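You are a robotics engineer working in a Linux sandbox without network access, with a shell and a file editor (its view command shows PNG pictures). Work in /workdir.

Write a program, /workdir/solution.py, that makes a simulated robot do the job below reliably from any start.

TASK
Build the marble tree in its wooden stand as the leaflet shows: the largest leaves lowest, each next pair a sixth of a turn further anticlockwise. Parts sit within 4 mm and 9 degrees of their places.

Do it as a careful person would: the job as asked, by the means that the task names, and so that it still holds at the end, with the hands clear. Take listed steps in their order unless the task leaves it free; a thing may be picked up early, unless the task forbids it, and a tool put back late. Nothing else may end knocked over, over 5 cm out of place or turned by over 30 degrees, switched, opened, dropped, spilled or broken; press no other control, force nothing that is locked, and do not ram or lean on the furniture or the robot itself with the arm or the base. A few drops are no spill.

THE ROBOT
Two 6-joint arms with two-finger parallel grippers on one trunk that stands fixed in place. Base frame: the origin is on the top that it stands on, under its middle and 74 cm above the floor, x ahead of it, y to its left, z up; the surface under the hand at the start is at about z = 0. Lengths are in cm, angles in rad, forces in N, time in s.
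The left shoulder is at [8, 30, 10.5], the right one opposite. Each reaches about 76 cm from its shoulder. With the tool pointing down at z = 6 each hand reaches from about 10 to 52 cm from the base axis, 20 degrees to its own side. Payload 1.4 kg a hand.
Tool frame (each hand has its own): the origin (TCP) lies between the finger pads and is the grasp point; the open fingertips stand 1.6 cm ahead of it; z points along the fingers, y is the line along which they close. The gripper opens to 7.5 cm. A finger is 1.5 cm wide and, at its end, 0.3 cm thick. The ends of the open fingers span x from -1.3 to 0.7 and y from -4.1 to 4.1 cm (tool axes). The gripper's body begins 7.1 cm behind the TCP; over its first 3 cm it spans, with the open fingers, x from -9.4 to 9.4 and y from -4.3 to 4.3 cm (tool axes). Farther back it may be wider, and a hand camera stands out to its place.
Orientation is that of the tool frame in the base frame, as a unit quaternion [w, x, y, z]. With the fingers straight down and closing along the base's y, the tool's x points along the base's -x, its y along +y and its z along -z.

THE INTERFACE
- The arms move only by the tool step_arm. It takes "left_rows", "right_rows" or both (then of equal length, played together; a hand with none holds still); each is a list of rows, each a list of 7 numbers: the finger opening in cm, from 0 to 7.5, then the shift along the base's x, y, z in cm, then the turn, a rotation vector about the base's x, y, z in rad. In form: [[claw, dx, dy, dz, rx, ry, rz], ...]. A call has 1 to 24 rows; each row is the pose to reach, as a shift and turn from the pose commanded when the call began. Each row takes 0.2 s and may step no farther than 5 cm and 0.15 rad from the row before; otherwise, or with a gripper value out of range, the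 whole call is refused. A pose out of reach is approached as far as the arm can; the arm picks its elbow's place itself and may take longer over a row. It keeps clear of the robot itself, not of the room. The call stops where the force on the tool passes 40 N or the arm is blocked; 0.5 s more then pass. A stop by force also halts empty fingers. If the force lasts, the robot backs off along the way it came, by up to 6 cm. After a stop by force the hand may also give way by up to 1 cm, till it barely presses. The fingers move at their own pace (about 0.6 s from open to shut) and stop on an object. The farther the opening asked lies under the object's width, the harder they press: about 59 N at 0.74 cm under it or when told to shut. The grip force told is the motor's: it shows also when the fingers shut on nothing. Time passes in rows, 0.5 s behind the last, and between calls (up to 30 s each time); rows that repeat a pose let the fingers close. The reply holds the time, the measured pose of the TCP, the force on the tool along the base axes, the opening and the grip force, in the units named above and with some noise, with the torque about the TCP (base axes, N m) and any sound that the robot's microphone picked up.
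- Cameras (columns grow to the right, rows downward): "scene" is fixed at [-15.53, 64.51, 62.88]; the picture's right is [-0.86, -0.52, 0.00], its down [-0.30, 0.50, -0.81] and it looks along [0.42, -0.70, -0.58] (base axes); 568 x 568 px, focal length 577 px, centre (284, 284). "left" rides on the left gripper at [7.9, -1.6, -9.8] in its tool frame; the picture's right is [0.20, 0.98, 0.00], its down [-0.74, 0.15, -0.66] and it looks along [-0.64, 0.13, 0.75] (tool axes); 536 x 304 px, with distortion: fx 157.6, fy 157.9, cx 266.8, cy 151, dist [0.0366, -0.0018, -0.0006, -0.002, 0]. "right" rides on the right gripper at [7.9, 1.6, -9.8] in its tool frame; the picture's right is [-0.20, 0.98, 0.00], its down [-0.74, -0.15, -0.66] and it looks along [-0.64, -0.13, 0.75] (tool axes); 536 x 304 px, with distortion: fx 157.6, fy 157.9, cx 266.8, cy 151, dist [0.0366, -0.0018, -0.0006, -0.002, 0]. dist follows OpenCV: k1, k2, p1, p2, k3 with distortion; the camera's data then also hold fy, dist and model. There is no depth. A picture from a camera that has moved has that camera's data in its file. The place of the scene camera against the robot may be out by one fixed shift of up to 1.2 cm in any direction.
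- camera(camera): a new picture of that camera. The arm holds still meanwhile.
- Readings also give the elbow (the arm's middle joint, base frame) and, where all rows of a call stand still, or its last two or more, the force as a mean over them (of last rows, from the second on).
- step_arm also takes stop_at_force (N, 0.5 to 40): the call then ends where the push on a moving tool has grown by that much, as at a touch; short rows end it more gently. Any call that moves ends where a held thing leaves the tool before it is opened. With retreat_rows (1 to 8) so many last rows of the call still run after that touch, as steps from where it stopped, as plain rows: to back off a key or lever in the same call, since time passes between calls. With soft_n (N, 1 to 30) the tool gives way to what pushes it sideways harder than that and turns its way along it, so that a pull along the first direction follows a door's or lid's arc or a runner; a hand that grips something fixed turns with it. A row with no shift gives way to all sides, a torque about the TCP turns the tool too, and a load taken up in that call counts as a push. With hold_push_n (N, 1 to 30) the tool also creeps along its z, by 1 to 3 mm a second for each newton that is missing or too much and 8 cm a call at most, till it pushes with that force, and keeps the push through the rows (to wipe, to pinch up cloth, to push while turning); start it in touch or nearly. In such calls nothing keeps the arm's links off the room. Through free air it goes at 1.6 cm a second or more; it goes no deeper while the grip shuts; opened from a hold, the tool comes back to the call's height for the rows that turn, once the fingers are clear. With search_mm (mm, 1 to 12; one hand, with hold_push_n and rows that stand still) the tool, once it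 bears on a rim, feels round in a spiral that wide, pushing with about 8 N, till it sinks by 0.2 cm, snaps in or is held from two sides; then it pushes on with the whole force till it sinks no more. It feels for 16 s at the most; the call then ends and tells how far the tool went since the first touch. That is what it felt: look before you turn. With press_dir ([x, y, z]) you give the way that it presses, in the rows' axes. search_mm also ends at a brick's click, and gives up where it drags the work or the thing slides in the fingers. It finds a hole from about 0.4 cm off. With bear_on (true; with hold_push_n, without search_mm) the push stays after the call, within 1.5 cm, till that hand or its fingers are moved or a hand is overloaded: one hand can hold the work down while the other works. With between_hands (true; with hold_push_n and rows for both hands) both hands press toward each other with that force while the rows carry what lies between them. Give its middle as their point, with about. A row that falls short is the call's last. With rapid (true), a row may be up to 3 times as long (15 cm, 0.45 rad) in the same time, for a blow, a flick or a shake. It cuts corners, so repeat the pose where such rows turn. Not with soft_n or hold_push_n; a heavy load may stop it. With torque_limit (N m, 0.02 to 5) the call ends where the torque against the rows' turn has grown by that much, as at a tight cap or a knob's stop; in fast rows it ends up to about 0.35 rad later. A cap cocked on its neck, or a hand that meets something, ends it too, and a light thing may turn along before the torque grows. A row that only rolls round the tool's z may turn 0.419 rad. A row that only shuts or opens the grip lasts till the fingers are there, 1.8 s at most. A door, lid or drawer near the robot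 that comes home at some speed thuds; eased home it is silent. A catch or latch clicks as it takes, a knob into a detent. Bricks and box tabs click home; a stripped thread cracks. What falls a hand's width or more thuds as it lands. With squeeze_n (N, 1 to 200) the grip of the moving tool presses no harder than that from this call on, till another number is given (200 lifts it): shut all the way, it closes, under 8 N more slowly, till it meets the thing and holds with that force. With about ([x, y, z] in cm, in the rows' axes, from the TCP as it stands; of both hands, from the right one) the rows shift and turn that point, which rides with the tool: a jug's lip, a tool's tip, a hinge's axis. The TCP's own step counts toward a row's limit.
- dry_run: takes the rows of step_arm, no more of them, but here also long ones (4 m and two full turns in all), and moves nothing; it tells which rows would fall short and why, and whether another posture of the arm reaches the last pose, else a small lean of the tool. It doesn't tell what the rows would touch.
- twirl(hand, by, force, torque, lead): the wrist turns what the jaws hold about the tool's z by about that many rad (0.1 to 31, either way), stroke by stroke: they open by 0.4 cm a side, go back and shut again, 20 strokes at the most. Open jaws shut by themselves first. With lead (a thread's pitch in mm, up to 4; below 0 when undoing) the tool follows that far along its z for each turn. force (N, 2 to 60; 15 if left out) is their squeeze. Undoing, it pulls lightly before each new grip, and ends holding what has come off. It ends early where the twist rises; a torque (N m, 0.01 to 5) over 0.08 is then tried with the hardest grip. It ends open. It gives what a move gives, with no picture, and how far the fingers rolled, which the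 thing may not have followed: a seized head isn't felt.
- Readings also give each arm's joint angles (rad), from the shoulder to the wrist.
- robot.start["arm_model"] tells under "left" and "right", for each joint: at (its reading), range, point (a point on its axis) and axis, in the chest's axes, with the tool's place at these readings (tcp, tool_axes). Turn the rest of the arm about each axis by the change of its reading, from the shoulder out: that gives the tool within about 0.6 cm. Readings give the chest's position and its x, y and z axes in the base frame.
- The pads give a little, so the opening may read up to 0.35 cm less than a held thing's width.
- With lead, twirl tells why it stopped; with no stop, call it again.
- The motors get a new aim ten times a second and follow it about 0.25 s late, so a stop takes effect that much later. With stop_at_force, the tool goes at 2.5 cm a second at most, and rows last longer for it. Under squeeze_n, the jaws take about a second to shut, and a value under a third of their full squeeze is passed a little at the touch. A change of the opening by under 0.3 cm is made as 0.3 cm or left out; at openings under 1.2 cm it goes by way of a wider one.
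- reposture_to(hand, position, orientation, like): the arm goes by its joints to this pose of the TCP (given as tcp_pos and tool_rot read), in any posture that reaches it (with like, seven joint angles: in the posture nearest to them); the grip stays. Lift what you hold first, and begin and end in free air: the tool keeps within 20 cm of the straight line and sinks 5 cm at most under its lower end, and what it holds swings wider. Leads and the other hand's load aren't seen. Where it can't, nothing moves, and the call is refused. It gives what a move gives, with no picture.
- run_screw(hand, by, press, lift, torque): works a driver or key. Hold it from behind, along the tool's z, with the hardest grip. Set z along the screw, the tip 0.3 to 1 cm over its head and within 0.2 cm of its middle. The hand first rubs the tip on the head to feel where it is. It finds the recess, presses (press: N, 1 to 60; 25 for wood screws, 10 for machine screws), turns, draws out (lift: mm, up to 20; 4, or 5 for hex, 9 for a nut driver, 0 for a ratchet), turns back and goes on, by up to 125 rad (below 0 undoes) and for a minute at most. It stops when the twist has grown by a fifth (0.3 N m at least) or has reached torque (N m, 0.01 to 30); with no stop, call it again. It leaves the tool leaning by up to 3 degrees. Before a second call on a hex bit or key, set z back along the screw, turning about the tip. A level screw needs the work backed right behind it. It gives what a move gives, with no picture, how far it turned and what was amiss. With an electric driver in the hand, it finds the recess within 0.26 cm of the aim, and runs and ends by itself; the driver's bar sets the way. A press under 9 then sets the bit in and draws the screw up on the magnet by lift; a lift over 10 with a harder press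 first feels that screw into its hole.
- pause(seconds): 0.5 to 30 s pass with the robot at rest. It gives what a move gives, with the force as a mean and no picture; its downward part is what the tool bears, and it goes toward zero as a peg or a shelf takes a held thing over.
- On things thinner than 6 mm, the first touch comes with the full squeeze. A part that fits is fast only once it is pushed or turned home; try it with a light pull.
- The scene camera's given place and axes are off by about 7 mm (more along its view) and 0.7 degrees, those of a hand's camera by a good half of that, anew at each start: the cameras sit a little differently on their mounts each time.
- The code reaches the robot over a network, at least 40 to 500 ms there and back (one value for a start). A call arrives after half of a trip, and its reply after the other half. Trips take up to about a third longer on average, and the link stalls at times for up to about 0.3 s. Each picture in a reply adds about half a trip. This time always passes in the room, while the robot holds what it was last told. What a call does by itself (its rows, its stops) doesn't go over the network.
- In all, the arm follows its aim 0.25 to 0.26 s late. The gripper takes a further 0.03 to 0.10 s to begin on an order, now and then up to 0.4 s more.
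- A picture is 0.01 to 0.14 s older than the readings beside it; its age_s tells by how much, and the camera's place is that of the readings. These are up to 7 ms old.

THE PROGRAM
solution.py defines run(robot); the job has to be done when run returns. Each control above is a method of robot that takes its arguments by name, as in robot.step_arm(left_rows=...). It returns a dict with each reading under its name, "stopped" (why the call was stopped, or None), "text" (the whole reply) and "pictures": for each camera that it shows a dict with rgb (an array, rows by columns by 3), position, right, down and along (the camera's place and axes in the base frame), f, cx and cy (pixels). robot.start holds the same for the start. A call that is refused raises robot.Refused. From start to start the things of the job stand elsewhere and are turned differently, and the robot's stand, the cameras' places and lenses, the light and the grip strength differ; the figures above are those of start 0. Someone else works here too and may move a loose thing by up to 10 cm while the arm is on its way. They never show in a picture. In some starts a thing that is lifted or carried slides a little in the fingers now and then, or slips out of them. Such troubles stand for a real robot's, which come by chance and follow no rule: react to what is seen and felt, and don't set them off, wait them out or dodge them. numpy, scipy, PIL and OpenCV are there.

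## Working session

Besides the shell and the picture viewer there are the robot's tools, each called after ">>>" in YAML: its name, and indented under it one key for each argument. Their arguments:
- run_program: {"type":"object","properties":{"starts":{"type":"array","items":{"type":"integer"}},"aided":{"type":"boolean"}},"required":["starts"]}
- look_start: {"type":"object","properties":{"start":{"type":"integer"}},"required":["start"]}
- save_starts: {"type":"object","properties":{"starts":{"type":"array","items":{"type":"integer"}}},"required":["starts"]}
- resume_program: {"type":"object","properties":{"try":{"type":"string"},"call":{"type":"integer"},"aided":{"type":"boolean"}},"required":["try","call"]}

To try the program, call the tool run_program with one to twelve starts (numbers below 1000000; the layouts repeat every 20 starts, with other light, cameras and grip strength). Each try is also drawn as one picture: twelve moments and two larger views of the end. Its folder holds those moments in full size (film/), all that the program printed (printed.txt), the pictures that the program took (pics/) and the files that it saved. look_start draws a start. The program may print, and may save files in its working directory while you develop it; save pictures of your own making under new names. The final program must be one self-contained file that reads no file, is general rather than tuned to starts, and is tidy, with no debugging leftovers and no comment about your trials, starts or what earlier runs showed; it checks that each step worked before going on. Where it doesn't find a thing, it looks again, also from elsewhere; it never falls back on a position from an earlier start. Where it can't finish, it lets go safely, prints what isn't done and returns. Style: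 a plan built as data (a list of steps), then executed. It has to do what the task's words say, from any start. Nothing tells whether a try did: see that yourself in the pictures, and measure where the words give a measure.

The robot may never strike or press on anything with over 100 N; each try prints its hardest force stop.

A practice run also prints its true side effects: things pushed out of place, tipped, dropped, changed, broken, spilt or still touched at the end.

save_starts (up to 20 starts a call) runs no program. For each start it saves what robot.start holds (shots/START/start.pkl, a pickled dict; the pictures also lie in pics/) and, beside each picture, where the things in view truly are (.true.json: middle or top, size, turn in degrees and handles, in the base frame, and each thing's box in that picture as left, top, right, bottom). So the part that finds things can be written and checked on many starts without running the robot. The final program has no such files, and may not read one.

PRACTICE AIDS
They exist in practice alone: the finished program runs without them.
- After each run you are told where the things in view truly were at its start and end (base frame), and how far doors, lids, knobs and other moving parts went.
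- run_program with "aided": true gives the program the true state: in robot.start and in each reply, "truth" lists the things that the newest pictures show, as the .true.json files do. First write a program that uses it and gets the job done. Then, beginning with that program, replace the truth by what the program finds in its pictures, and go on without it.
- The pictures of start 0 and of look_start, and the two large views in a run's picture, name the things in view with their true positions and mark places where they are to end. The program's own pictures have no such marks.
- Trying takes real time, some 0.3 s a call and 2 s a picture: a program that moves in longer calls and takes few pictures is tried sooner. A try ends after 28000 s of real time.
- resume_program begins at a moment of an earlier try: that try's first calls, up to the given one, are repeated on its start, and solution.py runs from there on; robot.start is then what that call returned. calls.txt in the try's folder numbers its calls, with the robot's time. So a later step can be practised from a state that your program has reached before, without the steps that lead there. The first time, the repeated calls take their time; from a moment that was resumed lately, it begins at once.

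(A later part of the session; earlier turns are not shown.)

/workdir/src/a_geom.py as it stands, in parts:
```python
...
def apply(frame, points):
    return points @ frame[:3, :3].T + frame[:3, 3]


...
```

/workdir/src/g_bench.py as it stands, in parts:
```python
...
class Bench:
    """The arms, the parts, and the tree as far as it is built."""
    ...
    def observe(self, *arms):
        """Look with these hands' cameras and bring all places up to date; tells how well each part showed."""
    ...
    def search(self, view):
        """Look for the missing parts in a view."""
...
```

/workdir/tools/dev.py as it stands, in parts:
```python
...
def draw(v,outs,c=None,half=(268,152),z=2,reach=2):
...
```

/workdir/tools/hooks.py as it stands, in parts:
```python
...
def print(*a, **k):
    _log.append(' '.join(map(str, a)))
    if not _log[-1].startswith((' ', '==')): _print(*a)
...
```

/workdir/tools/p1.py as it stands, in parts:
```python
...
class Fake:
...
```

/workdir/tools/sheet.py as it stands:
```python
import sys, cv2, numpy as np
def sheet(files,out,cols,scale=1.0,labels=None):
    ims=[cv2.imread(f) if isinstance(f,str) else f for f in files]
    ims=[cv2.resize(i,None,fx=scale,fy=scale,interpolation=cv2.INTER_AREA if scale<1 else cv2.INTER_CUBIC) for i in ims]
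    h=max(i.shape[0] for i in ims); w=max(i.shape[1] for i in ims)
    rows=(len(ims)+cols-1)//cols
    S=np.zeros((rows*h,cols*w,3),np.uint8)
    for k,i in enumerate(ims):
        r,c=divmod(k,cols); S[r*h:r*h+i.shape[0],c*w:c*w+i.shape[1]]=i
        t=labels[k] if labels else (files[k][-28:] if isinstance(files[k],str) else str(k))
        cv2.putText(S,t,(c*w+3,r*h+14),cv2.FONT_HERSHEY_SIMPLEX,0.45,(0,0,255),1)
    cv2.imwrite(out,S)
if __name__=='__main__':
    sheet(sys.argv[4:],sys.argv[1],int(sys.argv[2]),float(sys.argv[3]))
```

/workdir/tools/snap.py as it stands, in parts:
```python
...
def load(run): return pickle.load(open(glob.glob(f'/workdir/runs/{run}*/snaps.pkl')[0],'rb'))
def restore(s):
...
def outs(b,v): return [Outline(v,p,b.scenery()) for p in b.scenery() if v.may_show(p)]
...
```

```bash
cd /workdir && cat tools/hooks.py; cat tools/snap.py; cat tools/p1.py; cat tools/txt.py; cat tools/dev.py; ls tools runs; ls runs/013*
```

```text
# ======== development hooks (never in the final file)
import pickle, time, traceback
np.set_printoptions(precision=2, suppress=True, linewidth=200)
_D = dict(calls=[], truth={}, snaps=[], reply=None, t0=time.time(), pics=[], limit=None, b=None, n=0)
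_print, _log = print, []
def print(*a, **k):
    _log.append(' '.join(map(str, a)))
    if not _log[-1].startswith((' ', '==')): _print(*a)
def _kind(n): return {'tree stand': 'stand', 'pink bud': 'bud'}.get(n, n)
class _Robot:
    def __init__(s, r): s.r, s.start = r, r.start; s.Refused = r.Refused
    def step_arm(s, **k):
        _D['n'] += 1; _D['reply'] = r = s.r.step_arm(**k)
        h = [x for x in k if x.endswith('rows')][0]; _D['calls'].append((_D['n'], k, {a: b for a, b in r.items() if a not in ('pictures', 'truth')}))
        if r['stopped']: print('   STOP', _D['n'], r['text'][:400])
        return r
    def camera(s, camera):
        _D['n'] += 1; r = s.r.camera(camera=camera); _D['pics'].append((camera, r['pictures'][camera], r.get('truth') or [])); return r
def _frames(b): return [f for a in b.arms for f in (a.hand, a.camera, *a.fingers)] + b.parts
def _snap(b):
    F = _frames(b)
    return dict(est=b.estimate.save(), frames=[(None if f.parent is None else F.index(f.parent), f.base.copy(), f.basis.copy(), getattr(f, 'found', 0), getattr(f, 'in_the_way', 0)) for f in F],
                tree=[b.parts.index(p) for p in b.tree], arms=[(a.angles, a.width, a.held and b.parts.index(a.held), a.gains) for a in b.arms])
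def _true(p, truth):
    T = [t for t in truth if _kind(t['name']) == p.kind.name]
    if not T: return None
    h = p.shape.points[:, 2].max() / 2; c = apply(p.pose(), h * UP)
    t = min(T, key=lambda t: np.linalg.norm(c - t['centre']))
    if p.kind is TRUNK and np.linalg.norm(c - t['centre']) > 2.5: return None
    return np.r_[c - t['centre'], wrap(yaw_of(p.pose()) - t['yaw'] * DEG, p.kind.symmetry) / DEG * (p.kind is not BUD), lean_of(p.pose()) / DEG, t['tilt']]
_observe = Bench.observe
def _obs(self, *arms):
    snap = _snap(self); _D['pics'] = []; t = time.process_time()
    s = _observe(self, *arms); truth = [t for _, _, T in _D['pics'] for t in T]
    snap.update(pics=_D['pics'], n=_D['n']); _D['snaps'].append(snap); _D['last'] = truth
    out = f"  look#{len(_D['snaps'])-1} call{_D['n']} {''.join(a.side[0] for a in arms)} "
    out += ' '.join(f"{p.kind.name[:3]}{'' if p.found else '?'}{v.confirmed/v.expected:.2f}" for p, v in s.items() if p.kind and v.expected > 25)
    p = _D['b'].part
    if p is not None and p.found and len(arms) == 2:
        e1, e0 = _true(p, truth), _true(_D['b'].host(), truth)
        if e1 is not None and e0 is not None: out += f"\n      REL {e1[:4]-e0[:4]} lean {e1[4:]} host {e0[3:]}"
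    elif p is not None and p.found: out += f"\n      ABS {_true(p, truth)}"
    else: out += '\n      ' + ' '.join(f"{q.kind.name[:3]}{e[:4]}" for q in self.parts if q.found for e in [_true(q, truth)] if e is not None)
    print(out); return s
Bench.observe = _obs
_miss = Arm.miss
def _m(self, frame, goal):
    m = _miss(self, frame, goal); who = traceback.extract_stack(limit=2)[0].name; r = _D['reply']
    print(f"    {who} call{_D['n']} miss {m[:3]} {m[3:]/DEG} lead {self.lead[:3]} F {r[self.side+'_force']} w {self.width}"); return m
Arm.miss = _m
_choose = Builder.choose
def _c(self, *a):
    m = _choose(self, *a); print(f"  move {m.arm.side} cost {m.cost:.2f} at {m.part.pose()[:3,3]} tilt {np.arccos(-m.grip[2,2])/DEG:.0f} heading {np.arctan2(-m.grip[0,1], m.grip[1,1])/DEG:.0f}"); return m
Builder.choose = _c
_perform = Builder.perform
def _p(self, step):
    _D['b'] = self; print(f"== {step.action.__name__} {step.kind and step.kind.name} call{_D['n']} t={(_D['reply'] or {}).get('time')} real={time.time()-_D['t0']:.0f}")
    return _perform(self, step)
Builder.perform = _p
_run = run
def run(robot):
    global PLAN
    PLAN = PLAN[:_D['limit']]
    try: _run(_Robot(robot))
    except Exception: print(traceback.format_exc())
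    finally: pickle.dump(_D['calls'], open('calls.pkl', 'wb')); pickle.dump(_D['snaps'], open('snaps.pkl', 'wb')); open('debug.txt', 'w').write('\n'.join(_log) + '\n')
from dev import *
class Fake:
    def __init__(s,k): s.start=pickle.load(open(f'shots/{k%20}/start.pkl','rb')); s.pics={}
    def camera(s,camera): return {'pictures':{camera:s.pics[camera]}}
_B={}
def frames(b): return [f for a in b.arms for f in (a.hand,a.camera,*a.fingers)]+b.parts
def load(run): return pickle.load(open(glob.glob(f'/workdir/runs/{run}*/snaps.pkl')[0],'rb'))
def restore(s):
    if 'b' not in _B: _B['r']=Fake(0); _B['b']=Bench(_B['r'])
    b=_B['b']; F=frames(b); b.estimate.restore(s['est'])
    for f,(p,base,basis,found,way) in zip(F,s['frames']):
        f.parent=None if p is None else F[p]; f.base=base.copy(); f.basis=basis.copy(); f.found=found; f.in_the_way=way
    b.tree=[b.parts[i] for i in s['tree']]
    for a,(ang,w,held,g) in zip(b.arms,s['arms']): a.angles,a.width,a.gains=ang,w,g; a.held=None if held is None else b.parts[held]
    _B['r'].pics={c:p for c,p,_ in s['pics']}
    return b,[b.arms[c=='right'] for c,_,_ in s['pics']],[t for _,_,T in s['pics'] for t in T]
def outs(b,v): return [Outline(v,p,b.scenery()) for p in b.scenery() if v.may_show(p)]
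if __name__=='__main__':
    # snap.py run zoom(0=full) looks...
    S=load(sys.argv[1]); z=float(sys.argv[2]); ims=[]
    for i in map(int,sys.argv[3:]):
        b,arms,T=restore(S[i]); s=b.observe(*arms)
        print(i,' '.join(f'{p.kind.name[:3] if p.kind else "f"}{v.confirmed:.0f}/{v.expected:.0f}' for p,v in s.items() if v.expected>0))
        held=[a.held for a in b.arms if a.held]
        for v in b.views:
            if z==0: ims.append(draw(v,outs(b,v),z=1.2))
            else:
                c=v.project((held[0] if held else b.tree[-1]).pose()[:3,3]) if len(arms)==2 else (268,80)
                ims.append(draw(v,outs(b,v),c,(320/z,200/z),z))
    sheet(ims,'view/a.png',2)
from dev import *
class Fake:
    def __init__(s,k): s.start=pickle.load(open(f'shots/{k}/start.pkl','rb'))
def truth(k):
    T={}
    for c in ('scene','left','right'):
        for t in json.load(open(f'shots/{k}/pics/000_{c}.true.json'))['things']:
            if kind_of(t['name']): T[(t['name'],tuple(t['centre']))]=t
    return list(T.values())
def setup(k):
    B=Bench(Fake(k))
    for t in truth(k):
        kd=kind_of(t['name']); K={'trunk':TRUNK,'stand':STAND,'bud':BUD}.get(kd) or LEAF[kd]
        p=[p for p in B.parts if p.kind is K and not p.found][0]
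        p.put(upright([*t['centre'][:2],t['foot_top_z'][0]],t['yaw']*DEG),spread(.1,.1,1,1)); p.found=p.in_the_way=True
    return B
if __name__=='__main__':
  for k in range(20):
    t0=time.time(); B=setup(k); row=f'{k} {B.stand.pose()[:2,3]} '
    if not B.stand.found: print(k,'no stand'); continue
    for i in range(13):
        K=BUD if i==12 else TRUNK if i%2==0 else LEAF[LEAVES[i//2]]
        z=1.6+2.7*(i//2)+1.5*(i%2); depth=2.2 if i%2 else 1
        goals=[B.stand.pose()@upright([0,0,z],(i//2)*60*DEG+a) for a in np.arange(0,2*np.pi-.01,K.symmetry)]
        ps=[p for p in B.loose() if p.kind is K]
        ms=[m for m in (best_move(B,B.arms,p,p.pose(),goals,depth+OVER_PEG) for p in ps if p.found) if m]
        if ms:
            m=min(ms,key=lambda m:m.cost); p=m.part; g=m.goal; row+=f' {m.arm.side[0]}{m.cost:.1f}/{np.arccos(-m.grip[2,2])/DEG:.0f}'
        else:
            p=ps[0]; g=goals[0]; row+=' ---'if p.found else ' ???'
        p.put(g,spread(.1,.1,1,1)); p.found=p.in_the_way=True; B.tree.append(p)
    print(row,round(time.time()-t0,1))
import pickle,sys,glob,re,collections
C=pickle.load(open(glob.glob(f'runs/{sys.argv[1]}*/calls.pkl')[0],'rb')); last=None
for n,k,r in C:
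    x=[l for l in r['text'].split('\n') if not re.match(r'(time|left_|right_|chest|(left|right) joints allow)',l)]
    key=re.sub(r'[\d.]+','',' '.join(x))
    if x and key!=last: s=list(k)[0][:-5]; print(n,s,r[s+'_tcp_pos'],' | '.join(x)[:330])
    last=key
import sys,pickle,json,glob,time
sys.path.insert(0,'/workdir/tools')
from sheet import sheet
for _f in sorted(glob.glob('/workdir/src/[a-z]*.py'),key=lambda f:f.replace('a_geom','a0')): exec(compile(open(_f).read(),_f,'exec'))
np.set_printoptions(precision=2,suppress=True,linewidth=200)
def told(p): return pose(Rotation.from_matrix(np.array([p['right'],p['down'],p['along']]).T).as_matrix(),p['position'])
def kind_of(n): return {'trunk piece':'trunk','tree stand':'stand','pink bud':'bud'}.get(n,n.split()[0] if 'pair' in n else None)
def shapes(): return dict(trunk=trunk_shape(),stand=stand_shape(),bud=bud_shape(),**{c:leaf_shape(c) for c in LEAVES})
CO=dict(trunk='brown',stand='brown',bud='pink',**{c:c for c in LEAVES})
def draw(v,outs,c=None,half=(268,152),z=2,reach=2):
    x0,y0=(0,0) if c is None else (int(c[0]-half[0]),int(c[1]-half[1]))
    M=np.array([[z,0,-x0*z],[0,z,-y0*z]],float)
    im=cv2.warpAffine(np.clip(v.image,0,255).astype(np.uint8)[:,:,::-1],M,(int(2*half[0]*z),int(2*half[1]*z)),flags=cv2.INTER_CUBIC)
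    for o in outs:
        if o.view is not v or not len(o): continue
        off,tr=o.match(reach)
        for p,b,t,f in zip(o.pixels(),o.border,tr,off):
            cv2.circle(im,tuple(np.round((p-[x0,y0])*z).astype(int)),1 if z>2 else 0,((255,255,0) if b else (255,255,255)) if t>.2 and abs(f)<1.2 else (0,0,255),-1)
    return im
def toolpose(r,h): return pose(Rotation.from_quat(np.roll(r[h+'_tool_rot'],-1)).as_matrix(),r[h+'_tcp_pos'])
runs:
002_start1
003_start0
004_start0
005_start0
005_start7
006_start12
007_start1
008_start0
009_start0
010_start0
011_start12
012_start1
013_start1
014_start1

tools:
base.py
bot2.py
cam.py
colstat.py
dev.py
e1.py
e2.py
e3.py
e4.py
e5.py
e6.py
fitshape.py
fitstand.py
hooks.py
kin.py
p1.py
reg.py
shapes0.py
sheet.py
snap.py
t1.py
t2.py
t3.py
txt.py
v.py
vis0.py
calls.pkl
calls.txt
debug.txt
film
film.png
pics
printed.txt
snaps.pkl
solution.py
```

```bash
cd /workdir && cat runs/013_start1/debug.txt | cut -c1-260 | head -90; python3 tools/snap.py 013 4 3 4 7
```

```text
== find_parts None call0 t=None real=0
  look#0 call3 l pur0.99 blu1.00 gre0.96 yel0.94 ora0.88 red0.95 tru?0.32
      pur[ 0.7  -0.73  0.02  1.7 ] blu[ 0.24 -0.76 -0.    1.81] gre[ 0.5  -0.36  0.    1.68] yel[ 0.99 -0.57  0.    2.25] ora[ 0.67 -0.83 -0.02  1.78] red[ 0.24 -0.49 -0.01  1.62]
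  look#1 call6 r sta0.72 bud0.92 tru0.84 tru0.85 tru0.95 tru0.95 tru0.77 tru0.79
      sta[  0.27  -0.27  -0.05 -25.99] pur[ 0.7  -0.73  0.02  1.7 ] blu[ 0.24 -0.76 -0.    1.81] gre[ 0.5  -0.36  0.    1.68] yel[ 0.99 -0.57  0.    2.25] ora[ 0.67 -0.83 -0.02  1.78] red[ 0.24 -0.49 -0.01  1.62] bud[ 1.76  0.11 -0.05 -0.  ] tru[  1.58  -0.57 
== study_stand None call6 t=8.9 real=9
  look#2 call8 r sta0.95 pur0.97 yel0.56 ora0.66
      sta[  0.95  -0.33  -0.04 -26.03] pur[ 0.54 -0.37  0.    1.18] blu[ 0.27 -0.37 -0.    1.35] gre[ 0.43 -0.09  0.    1.09] yel[ 0.76 -0.26 -0.02  1.52] ora[ 0.5  -0.41 -0.01  1.19] red[ 0.24 -0.16 -0.02  1.07] bud[ 1.68 -0.29 -0.05 -0.  ] tru[  1.5   -0.58 
  look#3 call10 r sta0.70 pur0.94 blu0.94 yel0.63 ora0.58
      sta[  0.94  -0.33  -0.04 -25.87] pur[ 0.62 -0.29 -0.01  1.25] blu[ 0.3  -0.31  0.03  1.52] gre[0.45 0.03 0.   1.27] yel[ 0.85 -0.15 -0.04  1.51] ora[ 0.59 -0.34 -0.01  1.37] red[ 0.26 -0.06 -0.01  1.27] bud[ 1.68 -0.3  -0.05 -0.  ] tru[  1.48  -0.58  -0.
  look#4 call12 r sta0.61 pur0.94 yel0.56 ora0.51
      sta[  0.92  -0.32  -0.04 -25.8 ] pur[ 0.63 -0.25 -0.01  1.17] blu[ 0.33 -0.27  0.03  1.43] gre[0.49 0.06 0.   1.18] yel[ 0.86 -0.13 -0.04  1.46] ora[ 0.6  -0.3  -0.02  1.26] red[ 0.29 -0.03 -0.01  1.19] bud[ 1.66 -0.29 -0.05 -0.  ] tru[  1.46  -0.57  -0.
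== add trunk piece call12 t=14.8 real=17
  move right cost 0.91 at [ 27.59 -27.87   0.4 ] tilt 25 heading 30
  look#5 call14 r sta0.61 bud0.91 tru0.76 tru0.79 tru0.72 tru0.92 tru0.65 tru0.65
      ABS [ 1.24 -0.37 -0.06 16.66  0.42  0.  ]
  move right cost 0.86 at [ 27.52 -27.8    0.39] tilt 25 heading 30
    settle call16 miss [ 0.04 -0.03  0.58] [-0.28 -0.41 -0.24] lead [ 0.   0.  -0.4] F [-0.7, 1.1, -0.4] w 2.96
  look#6 call17 r sta0.61 tru0.87 tru0.64 tru0.74 tru0.74 tru0.62 tru0.65
      ABS [ 1.23 -0.38 -0.07  1.09  0.8   0.  ]
    settle call18 miss [0.07 0.01 0.11] [-0.26 -0.11 -0.2 ] lead [-0.02  0.02 -0.98] F [-0.2, 1.0, 1.0] w 2.96
    grasp call19 miss [ 0.06 -0.    1.4 ] [-0.26 -0.11 -0.2 ] lead [-0.06  0.01 -1.03] F [0.8, 0.6, 0.4] w 2.96
    settle call24 miss [-0.04 -0.06  1.5 ] [-0.23 -0.51 -0.53] lead [-0.06  0.01 -1.03] F [-0.3, -0.1, 0.4] w 1.08
  look#7 call26 lr sta0.59 pur0.96 blu0.86 gre0.96 yel0.70 ora0.43 red0.92 tru0.77
      REL [ 0.07 -0.03  0.06 -4.04] lean [1.47 2.  ] host [4.46 0.38 0.  ]
    settle call27 miss [-0.11 -0.02  0.98] [-0.29 -0.19 -0.36] lead [-0.04  0.04 -1.5 ] F [0.6, 1.6, 0.6] w 1.08
    settle call28 miss [0.06 0.01 1.03] [-0.33 -0.29 -0.28] lead [ 0.02  0.06 -1.5 ] F [0.8, -0.7, 1.3] w 1.08
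    settle call29 miss [-0.   -0.01  1.03] [-0.42 -0.16 -0.28] lead [-0.01  0.05 -1.5 ] F [0.2, 0.8, 0.0] w 1.08
    settle call30 miss [0.01 0.05 1.02] [-0.31 -0.18 -0.26] lead [-0.01  0.05 -1.5 ] F [0.0, -0.4, 0.4] w 1.08
    settle call31 miss [ 0.02 -0.03  1.  ] [-0.29 -0.19 -0.36] lead [-0.01  0.03 -1.5 ] F [-0.8, 0.1, 0.6] w 1.08
  look#8 call33 lr sta0.62 pur0.95 blu0.87 gre0.96 yel0.65 ora0.41 red0.92 tru0.66
      REL [ 0.01 -0.04  0.02 -3.03] lean [0.87 1.  ] host [4.24 0.41 0.  ]
    line_up call33 miss [ 0.   -0.05  0.97] [-0.37 -0.31 -0.03] lead [-0.02  0.04 -1.5 ] F [-0.8, 0.1, 0.6] w 1.08
    settle call34 miss [-0.08 -0.02  0.92] [-0.26 -0.17 -0.42] lead [-0.02  0.04 -1.5 ] F [-0.7, 0.4, 0.4] w 1.08
    settle call35 miss [0.03 0.08 1.01] [-0.27 -0.29 -0.43] lead [ 0.02  0.05 -1.5 ] F [-0.1, -0.1, 0.4] w 1.08
    settle call36 miss [ 0.02 -0.02  1.03] [-0.39 -0.26 -0.45] lead [ 0.    0.01 -1.5 ] F [0.4, -0.2, 0.1] w 1.08
   STOP 37 time: 54.0
left_tcp_pos: [27.31, 3.78, 6.76]
left_tool_rot: [0.18, -0.04, 0.983, -0.014]
left_force: [-0.3, -0.2, 0.3]
left_wrist_torque: [-0.02, 0.02, -0.01]
left_grip_width: 1.54
left_gripper_force: 0.1
left_joint angles: [0.92, 0.147, 0.0, 1.887, 0.871, 1.848, 0.969]
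left_elbow: [9.51, 25.31, 36.6]
right_tcp_pos: [27.51, -9.76, 9.95]
right_tool_rot: [0.163, -0.487, 0.851, 0.11]
right_force: [0.
Trouble: the part has slipped out of the fingers.
  move right cost 0.86 at [ 27.79 -33.93   0.4 ] tilt 25 heading -30
  look#9 call40 r sta0.93 bud0.89 tru0.93 tru0.88 tru0.92 tru0.99 tru0.65 tru?0.11
      ABS [ 1.3  -0.3  -0.05 -8.89  0.43  0.  ]
  move right cost 0.85 at [ 27.69 -33.88   0.4 ] tilt 25 heading -30
    settle call41 miss [ 0.11 -0.04 -1.2 ] [-0.35 -0.03 -0.27] lead [-0.01  0.02 -1.5 ] F [0.6, -0.1, 1.3] w 3.0
  look#10 call42 r sta0.33 bud0.66 tru0.86 tru0.58 tru0.59 tru0.85 tru0.49 tru?0.14
      ABS [ 1.27 -0.31 -0.05 -5.81  0.58  0.  ]
    settle call43 miss [-0.   -0.02  0.07] [-0.33 -0.3  -0.34] lead [-0.06  0.04 -0.3 ] F [-0.4, 0.8, 0.7] w 3.0
    grasp call44 miss [-0.01 -0.01 -0.06] [-0.35 -0.3  -0.33] lead [-0.06  0.05 -0.34] F [0.5, 0.2, 0.5] w 3.0
    settle call49 miss [-0.02  0.08  0.04] [-0.33  0.   -0.23] lead [-0.06  0.05 -0.34] F [0.2, 0.4, 0.4] w 1.1
  look#11 call51 lr sta0.63 pur0.96 blu0.89 gre0.96 yel0.65 ora0.41 red0.93 tru0.52 tru0.51
      REL [ 0.01  0.02 -0.04 -2.89] lean [1.23 1.  ] host [3.79 0.39 0.  ]
    settle call52 miss [ 0.01  0.07 -0.02] [-0.19 -0.38 -0.04] lead [-0.05  0.   -0.36] F [0.2, -0.9, 1.3] w 1.1
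    settle call53 miss [ 0.01 -0.02  0.07] [-0.3  -0.36 -0.06] lead [-0.06 -0.03 -0.35] F [-0.3, -0.1, 1.1] w 1.1
  look#12 call55 lr sta0.62 pur0.94 blu0.85 gre0.96 yel0.64 ora0.39 red0.93 tru0.46 tru0.42
      REL [ 0.1  -0.01 -0.07 -3.06] lean [0.83 1.  ] host [3.64 0.38 0.  ]
Trouble: the trunk piece does not show in the fingers.
    settle call58 miss [-0.27  0.1   1.45] [-0.22  0.68  0.07] lead [-0.06 -0.02 -0.38] F [0.2, -0.6, -0.8] w 1.1
  look#13 call60 lr sta0.46 pur0.93 gre0.94 yel0.68 ora0.64 red0.78 tru0.67 tru0.53
      REL [-0.01 -0.01 -0.03 -2.97] lean [0.86 1.  ] host [3.48 0.38 0.  ]
Trouble: the tree does not show where it was.
    settle call63 miss [0.3  0.32 1.38] [-0.01 -0.22 -0.05] lead [ 0.21 -0.07 -1.5 ] F [-0.1, 0.6, 0.8] w 1.1
  look#14 call65 lr sta0.68 pur0.96 blu0.91 gre0.96 yel0.81 ora0.43 red0.94 tru0.75 tru0.41
      REL [ 0.06 -0.06  0.02 -2.82] lean [0.43 1.  ] host [3.46 0.38 0.  ]
    settle call66 miss [-0.03 -0.08  1.2 ] [-0.31 -0.07 -0.27] lead [-0.09 -0.39 -1.5 ] F [0.1, 0.9, 1.0] w 1.1
    settle call67 miss [ 0.07 -0.08  1.33] [-0.26 -0.32 -0.13] lead [-0.08 -0.35 -1.5 ] F [0.4, 0.5, 0.7] w 1.1
    settle call68 miss [-0.07 -0.01  1.3 ] [-0.32 -0.18 -0.29] lead [-0.11 -0.31 -1.5 ] F [0.2, 0.1, 0.2] w 1.1
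    settle call69 miss [ 0.05 -0.06  1.31] [-0.34 -0.29 -0.3 ] lead [-0.08 -0.3  -1.5 ] F [-0.3, 0.0, 0.0] w 1.1
    settle call70 miss [-0.03 -0.02  1.31] [-0.32 -0.18 -0.29] lead [-0.1  -0.27 -1.5 ] F [0.5, 0.6, 0.1] w 1.1
  look#15 call72 lr sta0.65 pur0.95 blu0.91 gre0.96 yel0.77 ora0.45 red0.95 tru0.81 tru0.47
      REL [-0.01 -0.06  0.03 -3.37] lean [0.75 1.  ] host [3.48 0.4  0.  ]
    line_up call72 miss [-0.02 -0.05  1.28] [-0.25 -0.27 -0.37] lead [-0.09 -0.27 -1.5 ] F [0.5, 0.6, 0.1] w 1.1
    settle call73 miss [ 0.03 -0.03  1.35] [-0.29 -0.28 -0.22] lead [-0.09 -0.27 -1.5 ] F [0.0, -0.1, 0.3] w 1.1
    settle call74 miss [-0.05  0.08  1.33] [-0.17 -0.2  -0.09] lead [-0.1  -0.25 -1.5 ] F [0.5, 0.4, 0.9] w 1.1
    settle call75 miss [-0.01 -0.04  1.36] [-0.18 -0.19 -0.09] lead [-0.08 -0.29 -1.5 ] F [0.1, 0.2, 0.5] w 1.1
    settle call76 miss [0.01 0.   1.32] [-0.18 -0.19 -0.09] lead [-0.07 -0.27 -1.5 ] F [0.0, 0.2, 0.5] w 1.1
    settle call77 miss [0.02 0.02 1.29] [-0.19 -0.41 -0.21] lead [-0.08 -0.27 -1.5 ] F [0.8, 0.5, 0.1] w 1.1
  look#16 call79 lr sta0.59 pur0.95 blu0.91 gre0.96 yel0.75 ora0.42 red0.95 tru0.60 tru0.46
      REL [-0.01  0.03  0.03 -3.18] lean [0.66 1.  ] host [3.44 0.4  0.  ]
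    line_up call79 miss [0.03 0.02 1.28] [-0.12 -0.23 -0.18] lead [-0.09 -0.28 -1.5 ] F [0.8, 0.5, 0.1] w 1.1
    settle call80 miss [-0.    0.03  1.31] [-0.1  -0.12 -0.17] lead [-0.09 -0.28 -1.5 ] F [-1.0, 0.6, 0.3] w 1.1
3 sta208/297 pur157/166 blu155/164 yel73/116 ora107/184 f42/46 f81/86
4 sta186/305 pur106/112 yel35/62 ora63/124 f37/46 f79/86
7 sta418/706 pur331/345 blu176/205 gre133/139 yel115/164 ora166/388 red144/156 tru169/220 f83/88 f48/51 f34/46 f73/78
```

View /workdir/start0/pics/000_scene.png

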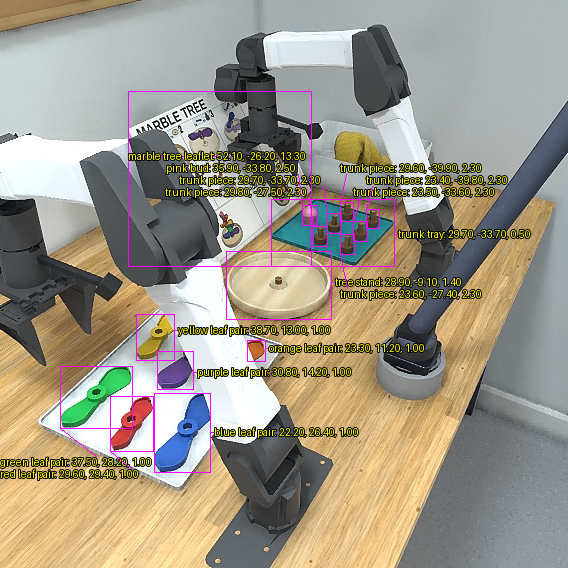

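View /workdir/view/a.png

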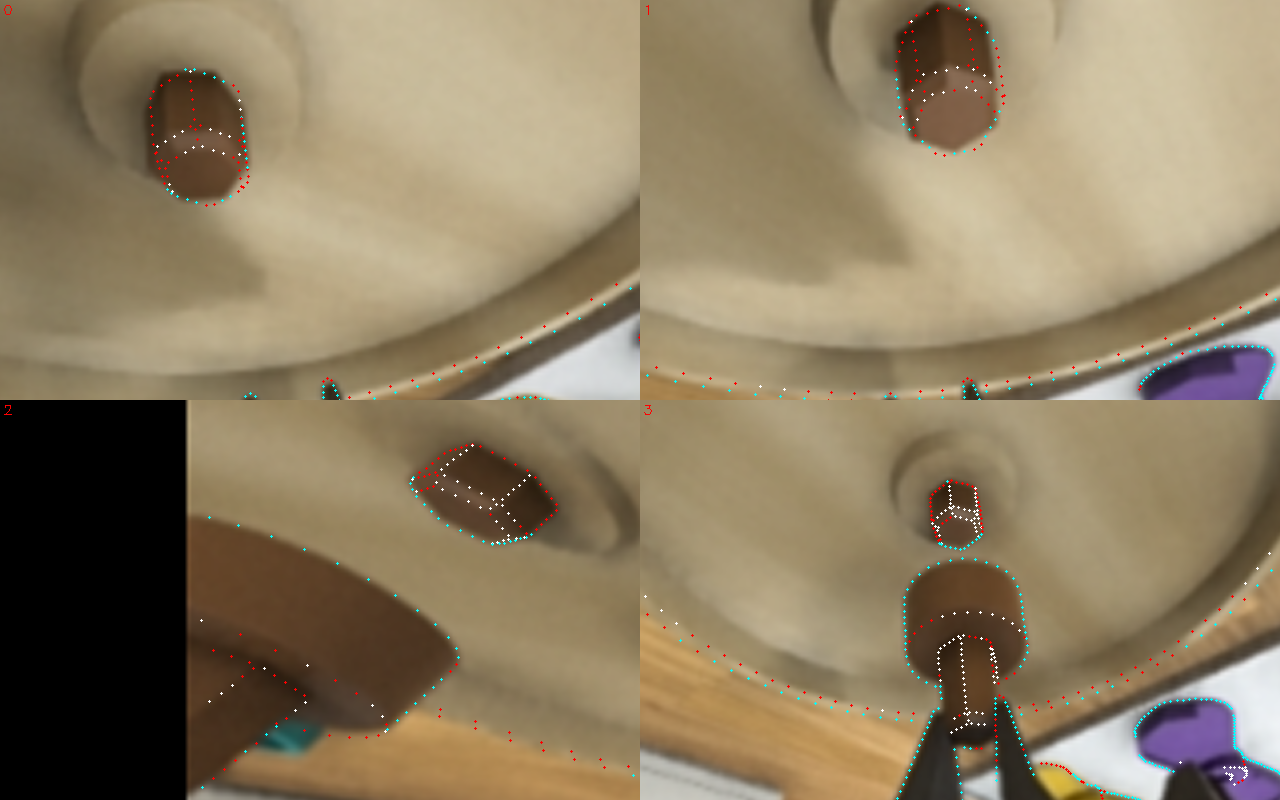

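```bash
cd /workdir && cat > tools/s1.py <<'E'
from snap import *
S=load('013'); ims=[]
for i in (2,7):
    b,arms,T=restore(S[i]); s=b.observe(*arms); v=b.views[-1]
    ims.append(draw(v,[o for o in outs(b,v) if o.part is b.stand],z=2.4))
print([t for t in T if 'stand' in t['name']][0])
sheet(ims,'view/a.png',1)
E
python3 tools/s1.py; cat tools/e6.py | head -40
```

```text
{'name': 'tree stand', 'centre': [27.6, -9.1, 1.4], 'size': [19.0, 19.3, 2.7], 'yaw': -94.0, 'tilt': 0, 'foot_top_z': [0.0, 2.7]}

import pickle
def rows_for(arm, poses, opening=3.0):
    return [np.r_[opening, p[:3, 3] - arm.command[:3, 3], rotvec(p[:3, :3] @ arm.command[:3, :3].T)].tolist() for p in poses]
def run(robot):
    B = Builder(robot); left, right = B.bench.arms; out = []
    B.rest(left); B.rest(right)
    try:
        base = right.kinematics.base
        for az, tilt, off, z in list(product((0,), (0, 16, 25, 36), (0, 30, -30, 60, -60, 90), (2.5, 4.5, 9, 16))) + list(product((60, 90), (25,), (0, -40), (3, 12))):
            P = [aimed(base + rot(UP * az * DEG) @ [r, 0, z], (az + off) * DEG, tilt * DEG) for r in (np.arange(27, 8, -0.8) if az == 0 else np.arange(19, 38, .8))]
            r = robot.dry_run(right_rows=rows_for(right, P)); out.append(('body', (az, tilt, off, z), P, None, r))
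            if len(out) in (1, 50): print(r)
        rng = np.random.default_rng(1); n = 0
        while n < 90:
            target = np.array([rng.uniform(22, 34), rng.uniform(-12, 3), rng.uniform(5, 20)])
            a = aimed(target, np.arctan2(*(target - base)[1::-1]) + rng.normal() * .3, 25 * DEG)
            d = rng.uniform(-130, -30) * DEG; h = d + rng.normal() * .5; t = rng.uniform(20, 65) * DEG; dz = rng.uniform(-3, 4)
            P = [aimed(target - rot(UP * d) @ [r, 0, -dz], h, t) for r in np.arange(22, 0, -1.0)]
            if right.effort(a) == np.inf or any(left.effort(p) == np.inf for p in P): continue
            n += 1
            r = robot.dry_run(right_rows=rows_for(right, [a] * len(P), 1.2), left_rows=rows_for(left, P, 1.5)); out.append(('arm', None, P, a, r))
            if n == 1: print(r)
    finally:
        pickle.dump(out, open('probe.pkl', 'wb'))
```

View /workdir/view/a.png

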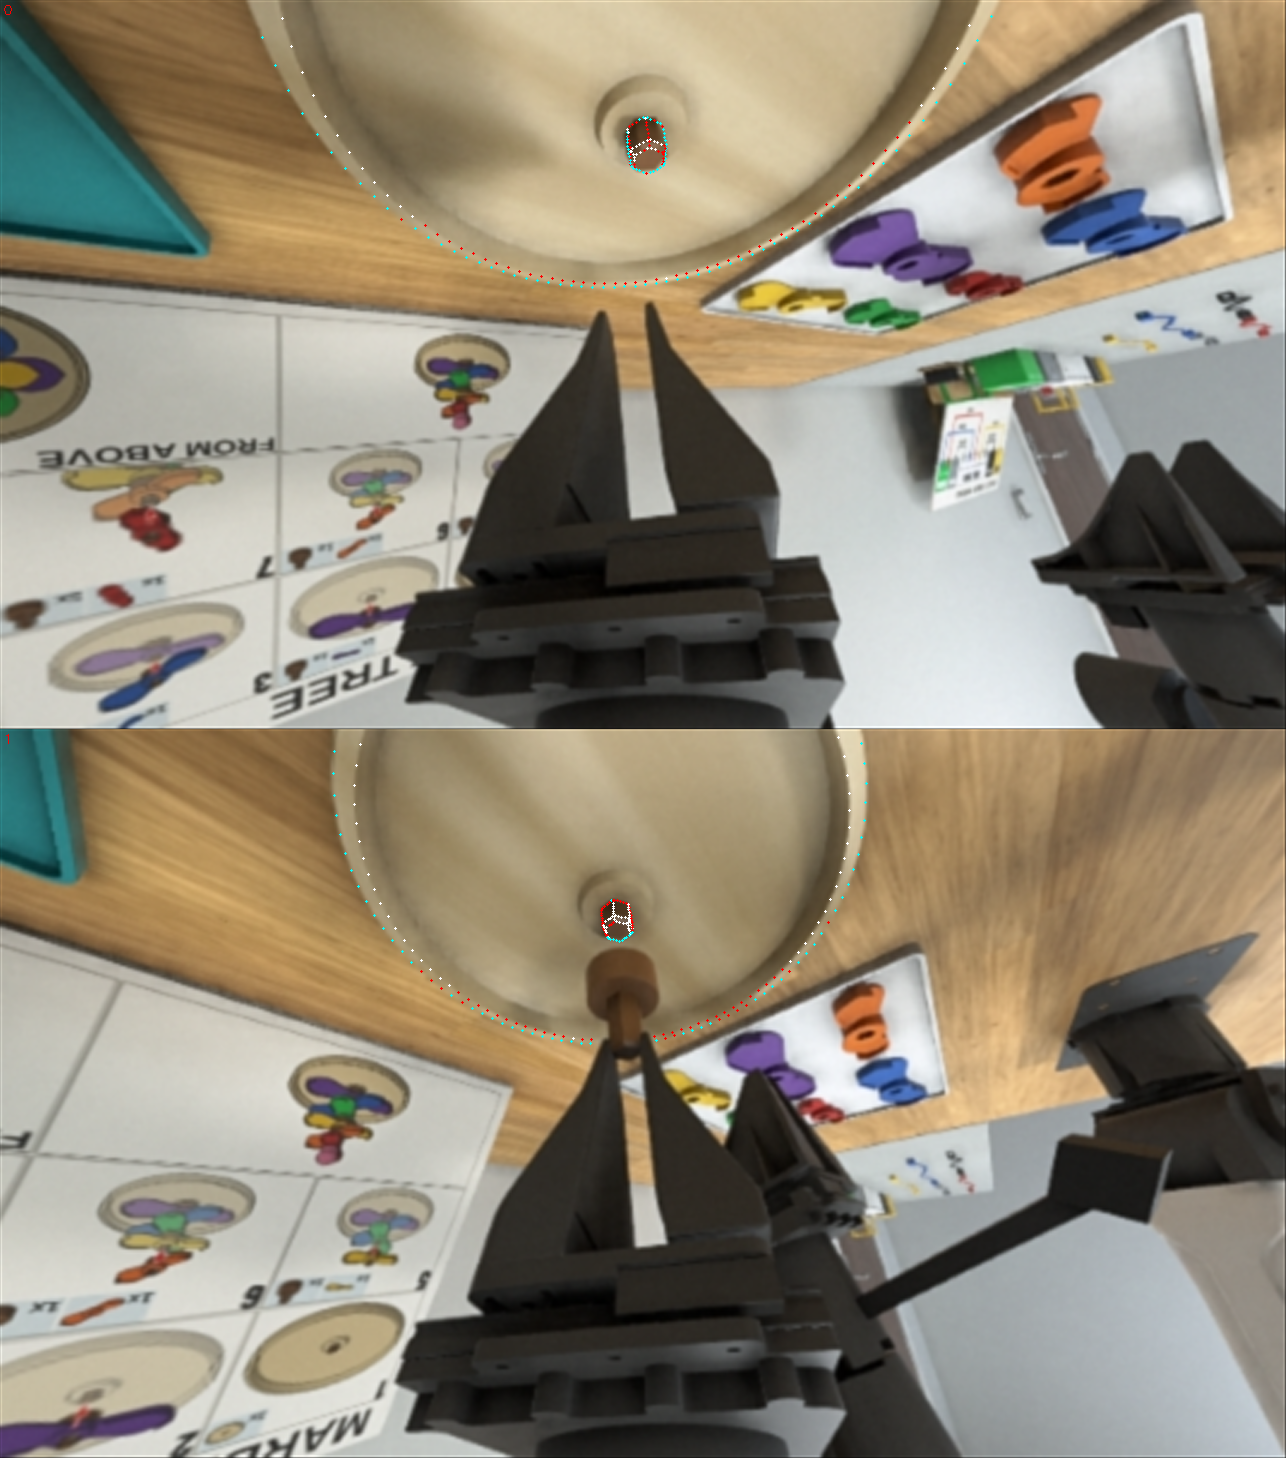

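```bash
cd /workdir && cat > tools/g1.py <<'E'
from dev import *
import re
out=pickle.load(open('runs/014_start1/probe.pkl','rb'))
G=np.array([(9.24,1.56,-9.23,7.56),(0,5.6,-4.84,7.19),(0,-5.6,-4.84,7.19)])
base=np.array([6,-30,0.])
import p1
B=Bench(p1.Fake(1)); base=B.arms[1].kinematics.base; print(base, B.arms[1].kinematics.low, B.arms[1].kinematics.high, B.arms[1].kinematics.links,B.arms[1].kinematics.tool)
def g(t,dx):
    p=apply(t,G[:,:3])-base-[dx,0,0]; p[:,2]=np.maximum(p[:,2]-9.3,0); return (np.linalg.norm(p,axis=1)-G[:,3]).min()
print(out[1][4] if isinstance(out[1][4],str) else out[1][4]['text'][:500])
for dx in (-.35,0,.35):
  v=[]
  for k,par,P,a,r in out:
    if k!='body': continue
    t=r if isinstance(r,str) else r['text']
    m=re.search(r"row (\d+)[^;]*body",t)
    if m: v.append(g(P[int(m.group(1))-1],dx))
  print(dx,len(v),np.percentile(v,[0,10,50,90,100]))
E
python3 tools/g1.py
```

```text
[  6. -30.   0.] [-2.58 -1.54  0.03 -1.54 -1.54 -2.06] [3.02 2.06 3.05 1.54 1.54 2.06] [array([  6., -30.,   0.]), array([ 2. ,  0. , 10.5]), array([ 0. ,  0. , 26.4]), array([ 0.  ,  0.  , 25.22]), array([0. , 0. , 7.4]), array([0., 0., 0.])] [ 4.4  -0.   16.63]
right hand would fall short: row 16, 17, 18, 19, 20, 21, 22, 23, 24 (row 16: the arm would meet the robot's body; short by 0.5 cm and 0.0 rad; no clear posture reaches the last pose from here; it does with the tool turned by [-0.367, 0.367, 0.0] rad about the base axes)
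-0.35 71 [-0.73 -0.28  0.28  0.75 14.89]
0 71 [-0.85 -0.55  0.    0.43 15.03]
0.35 71 [-1.2  -0.77 -0.26  0.22 15.17]
```

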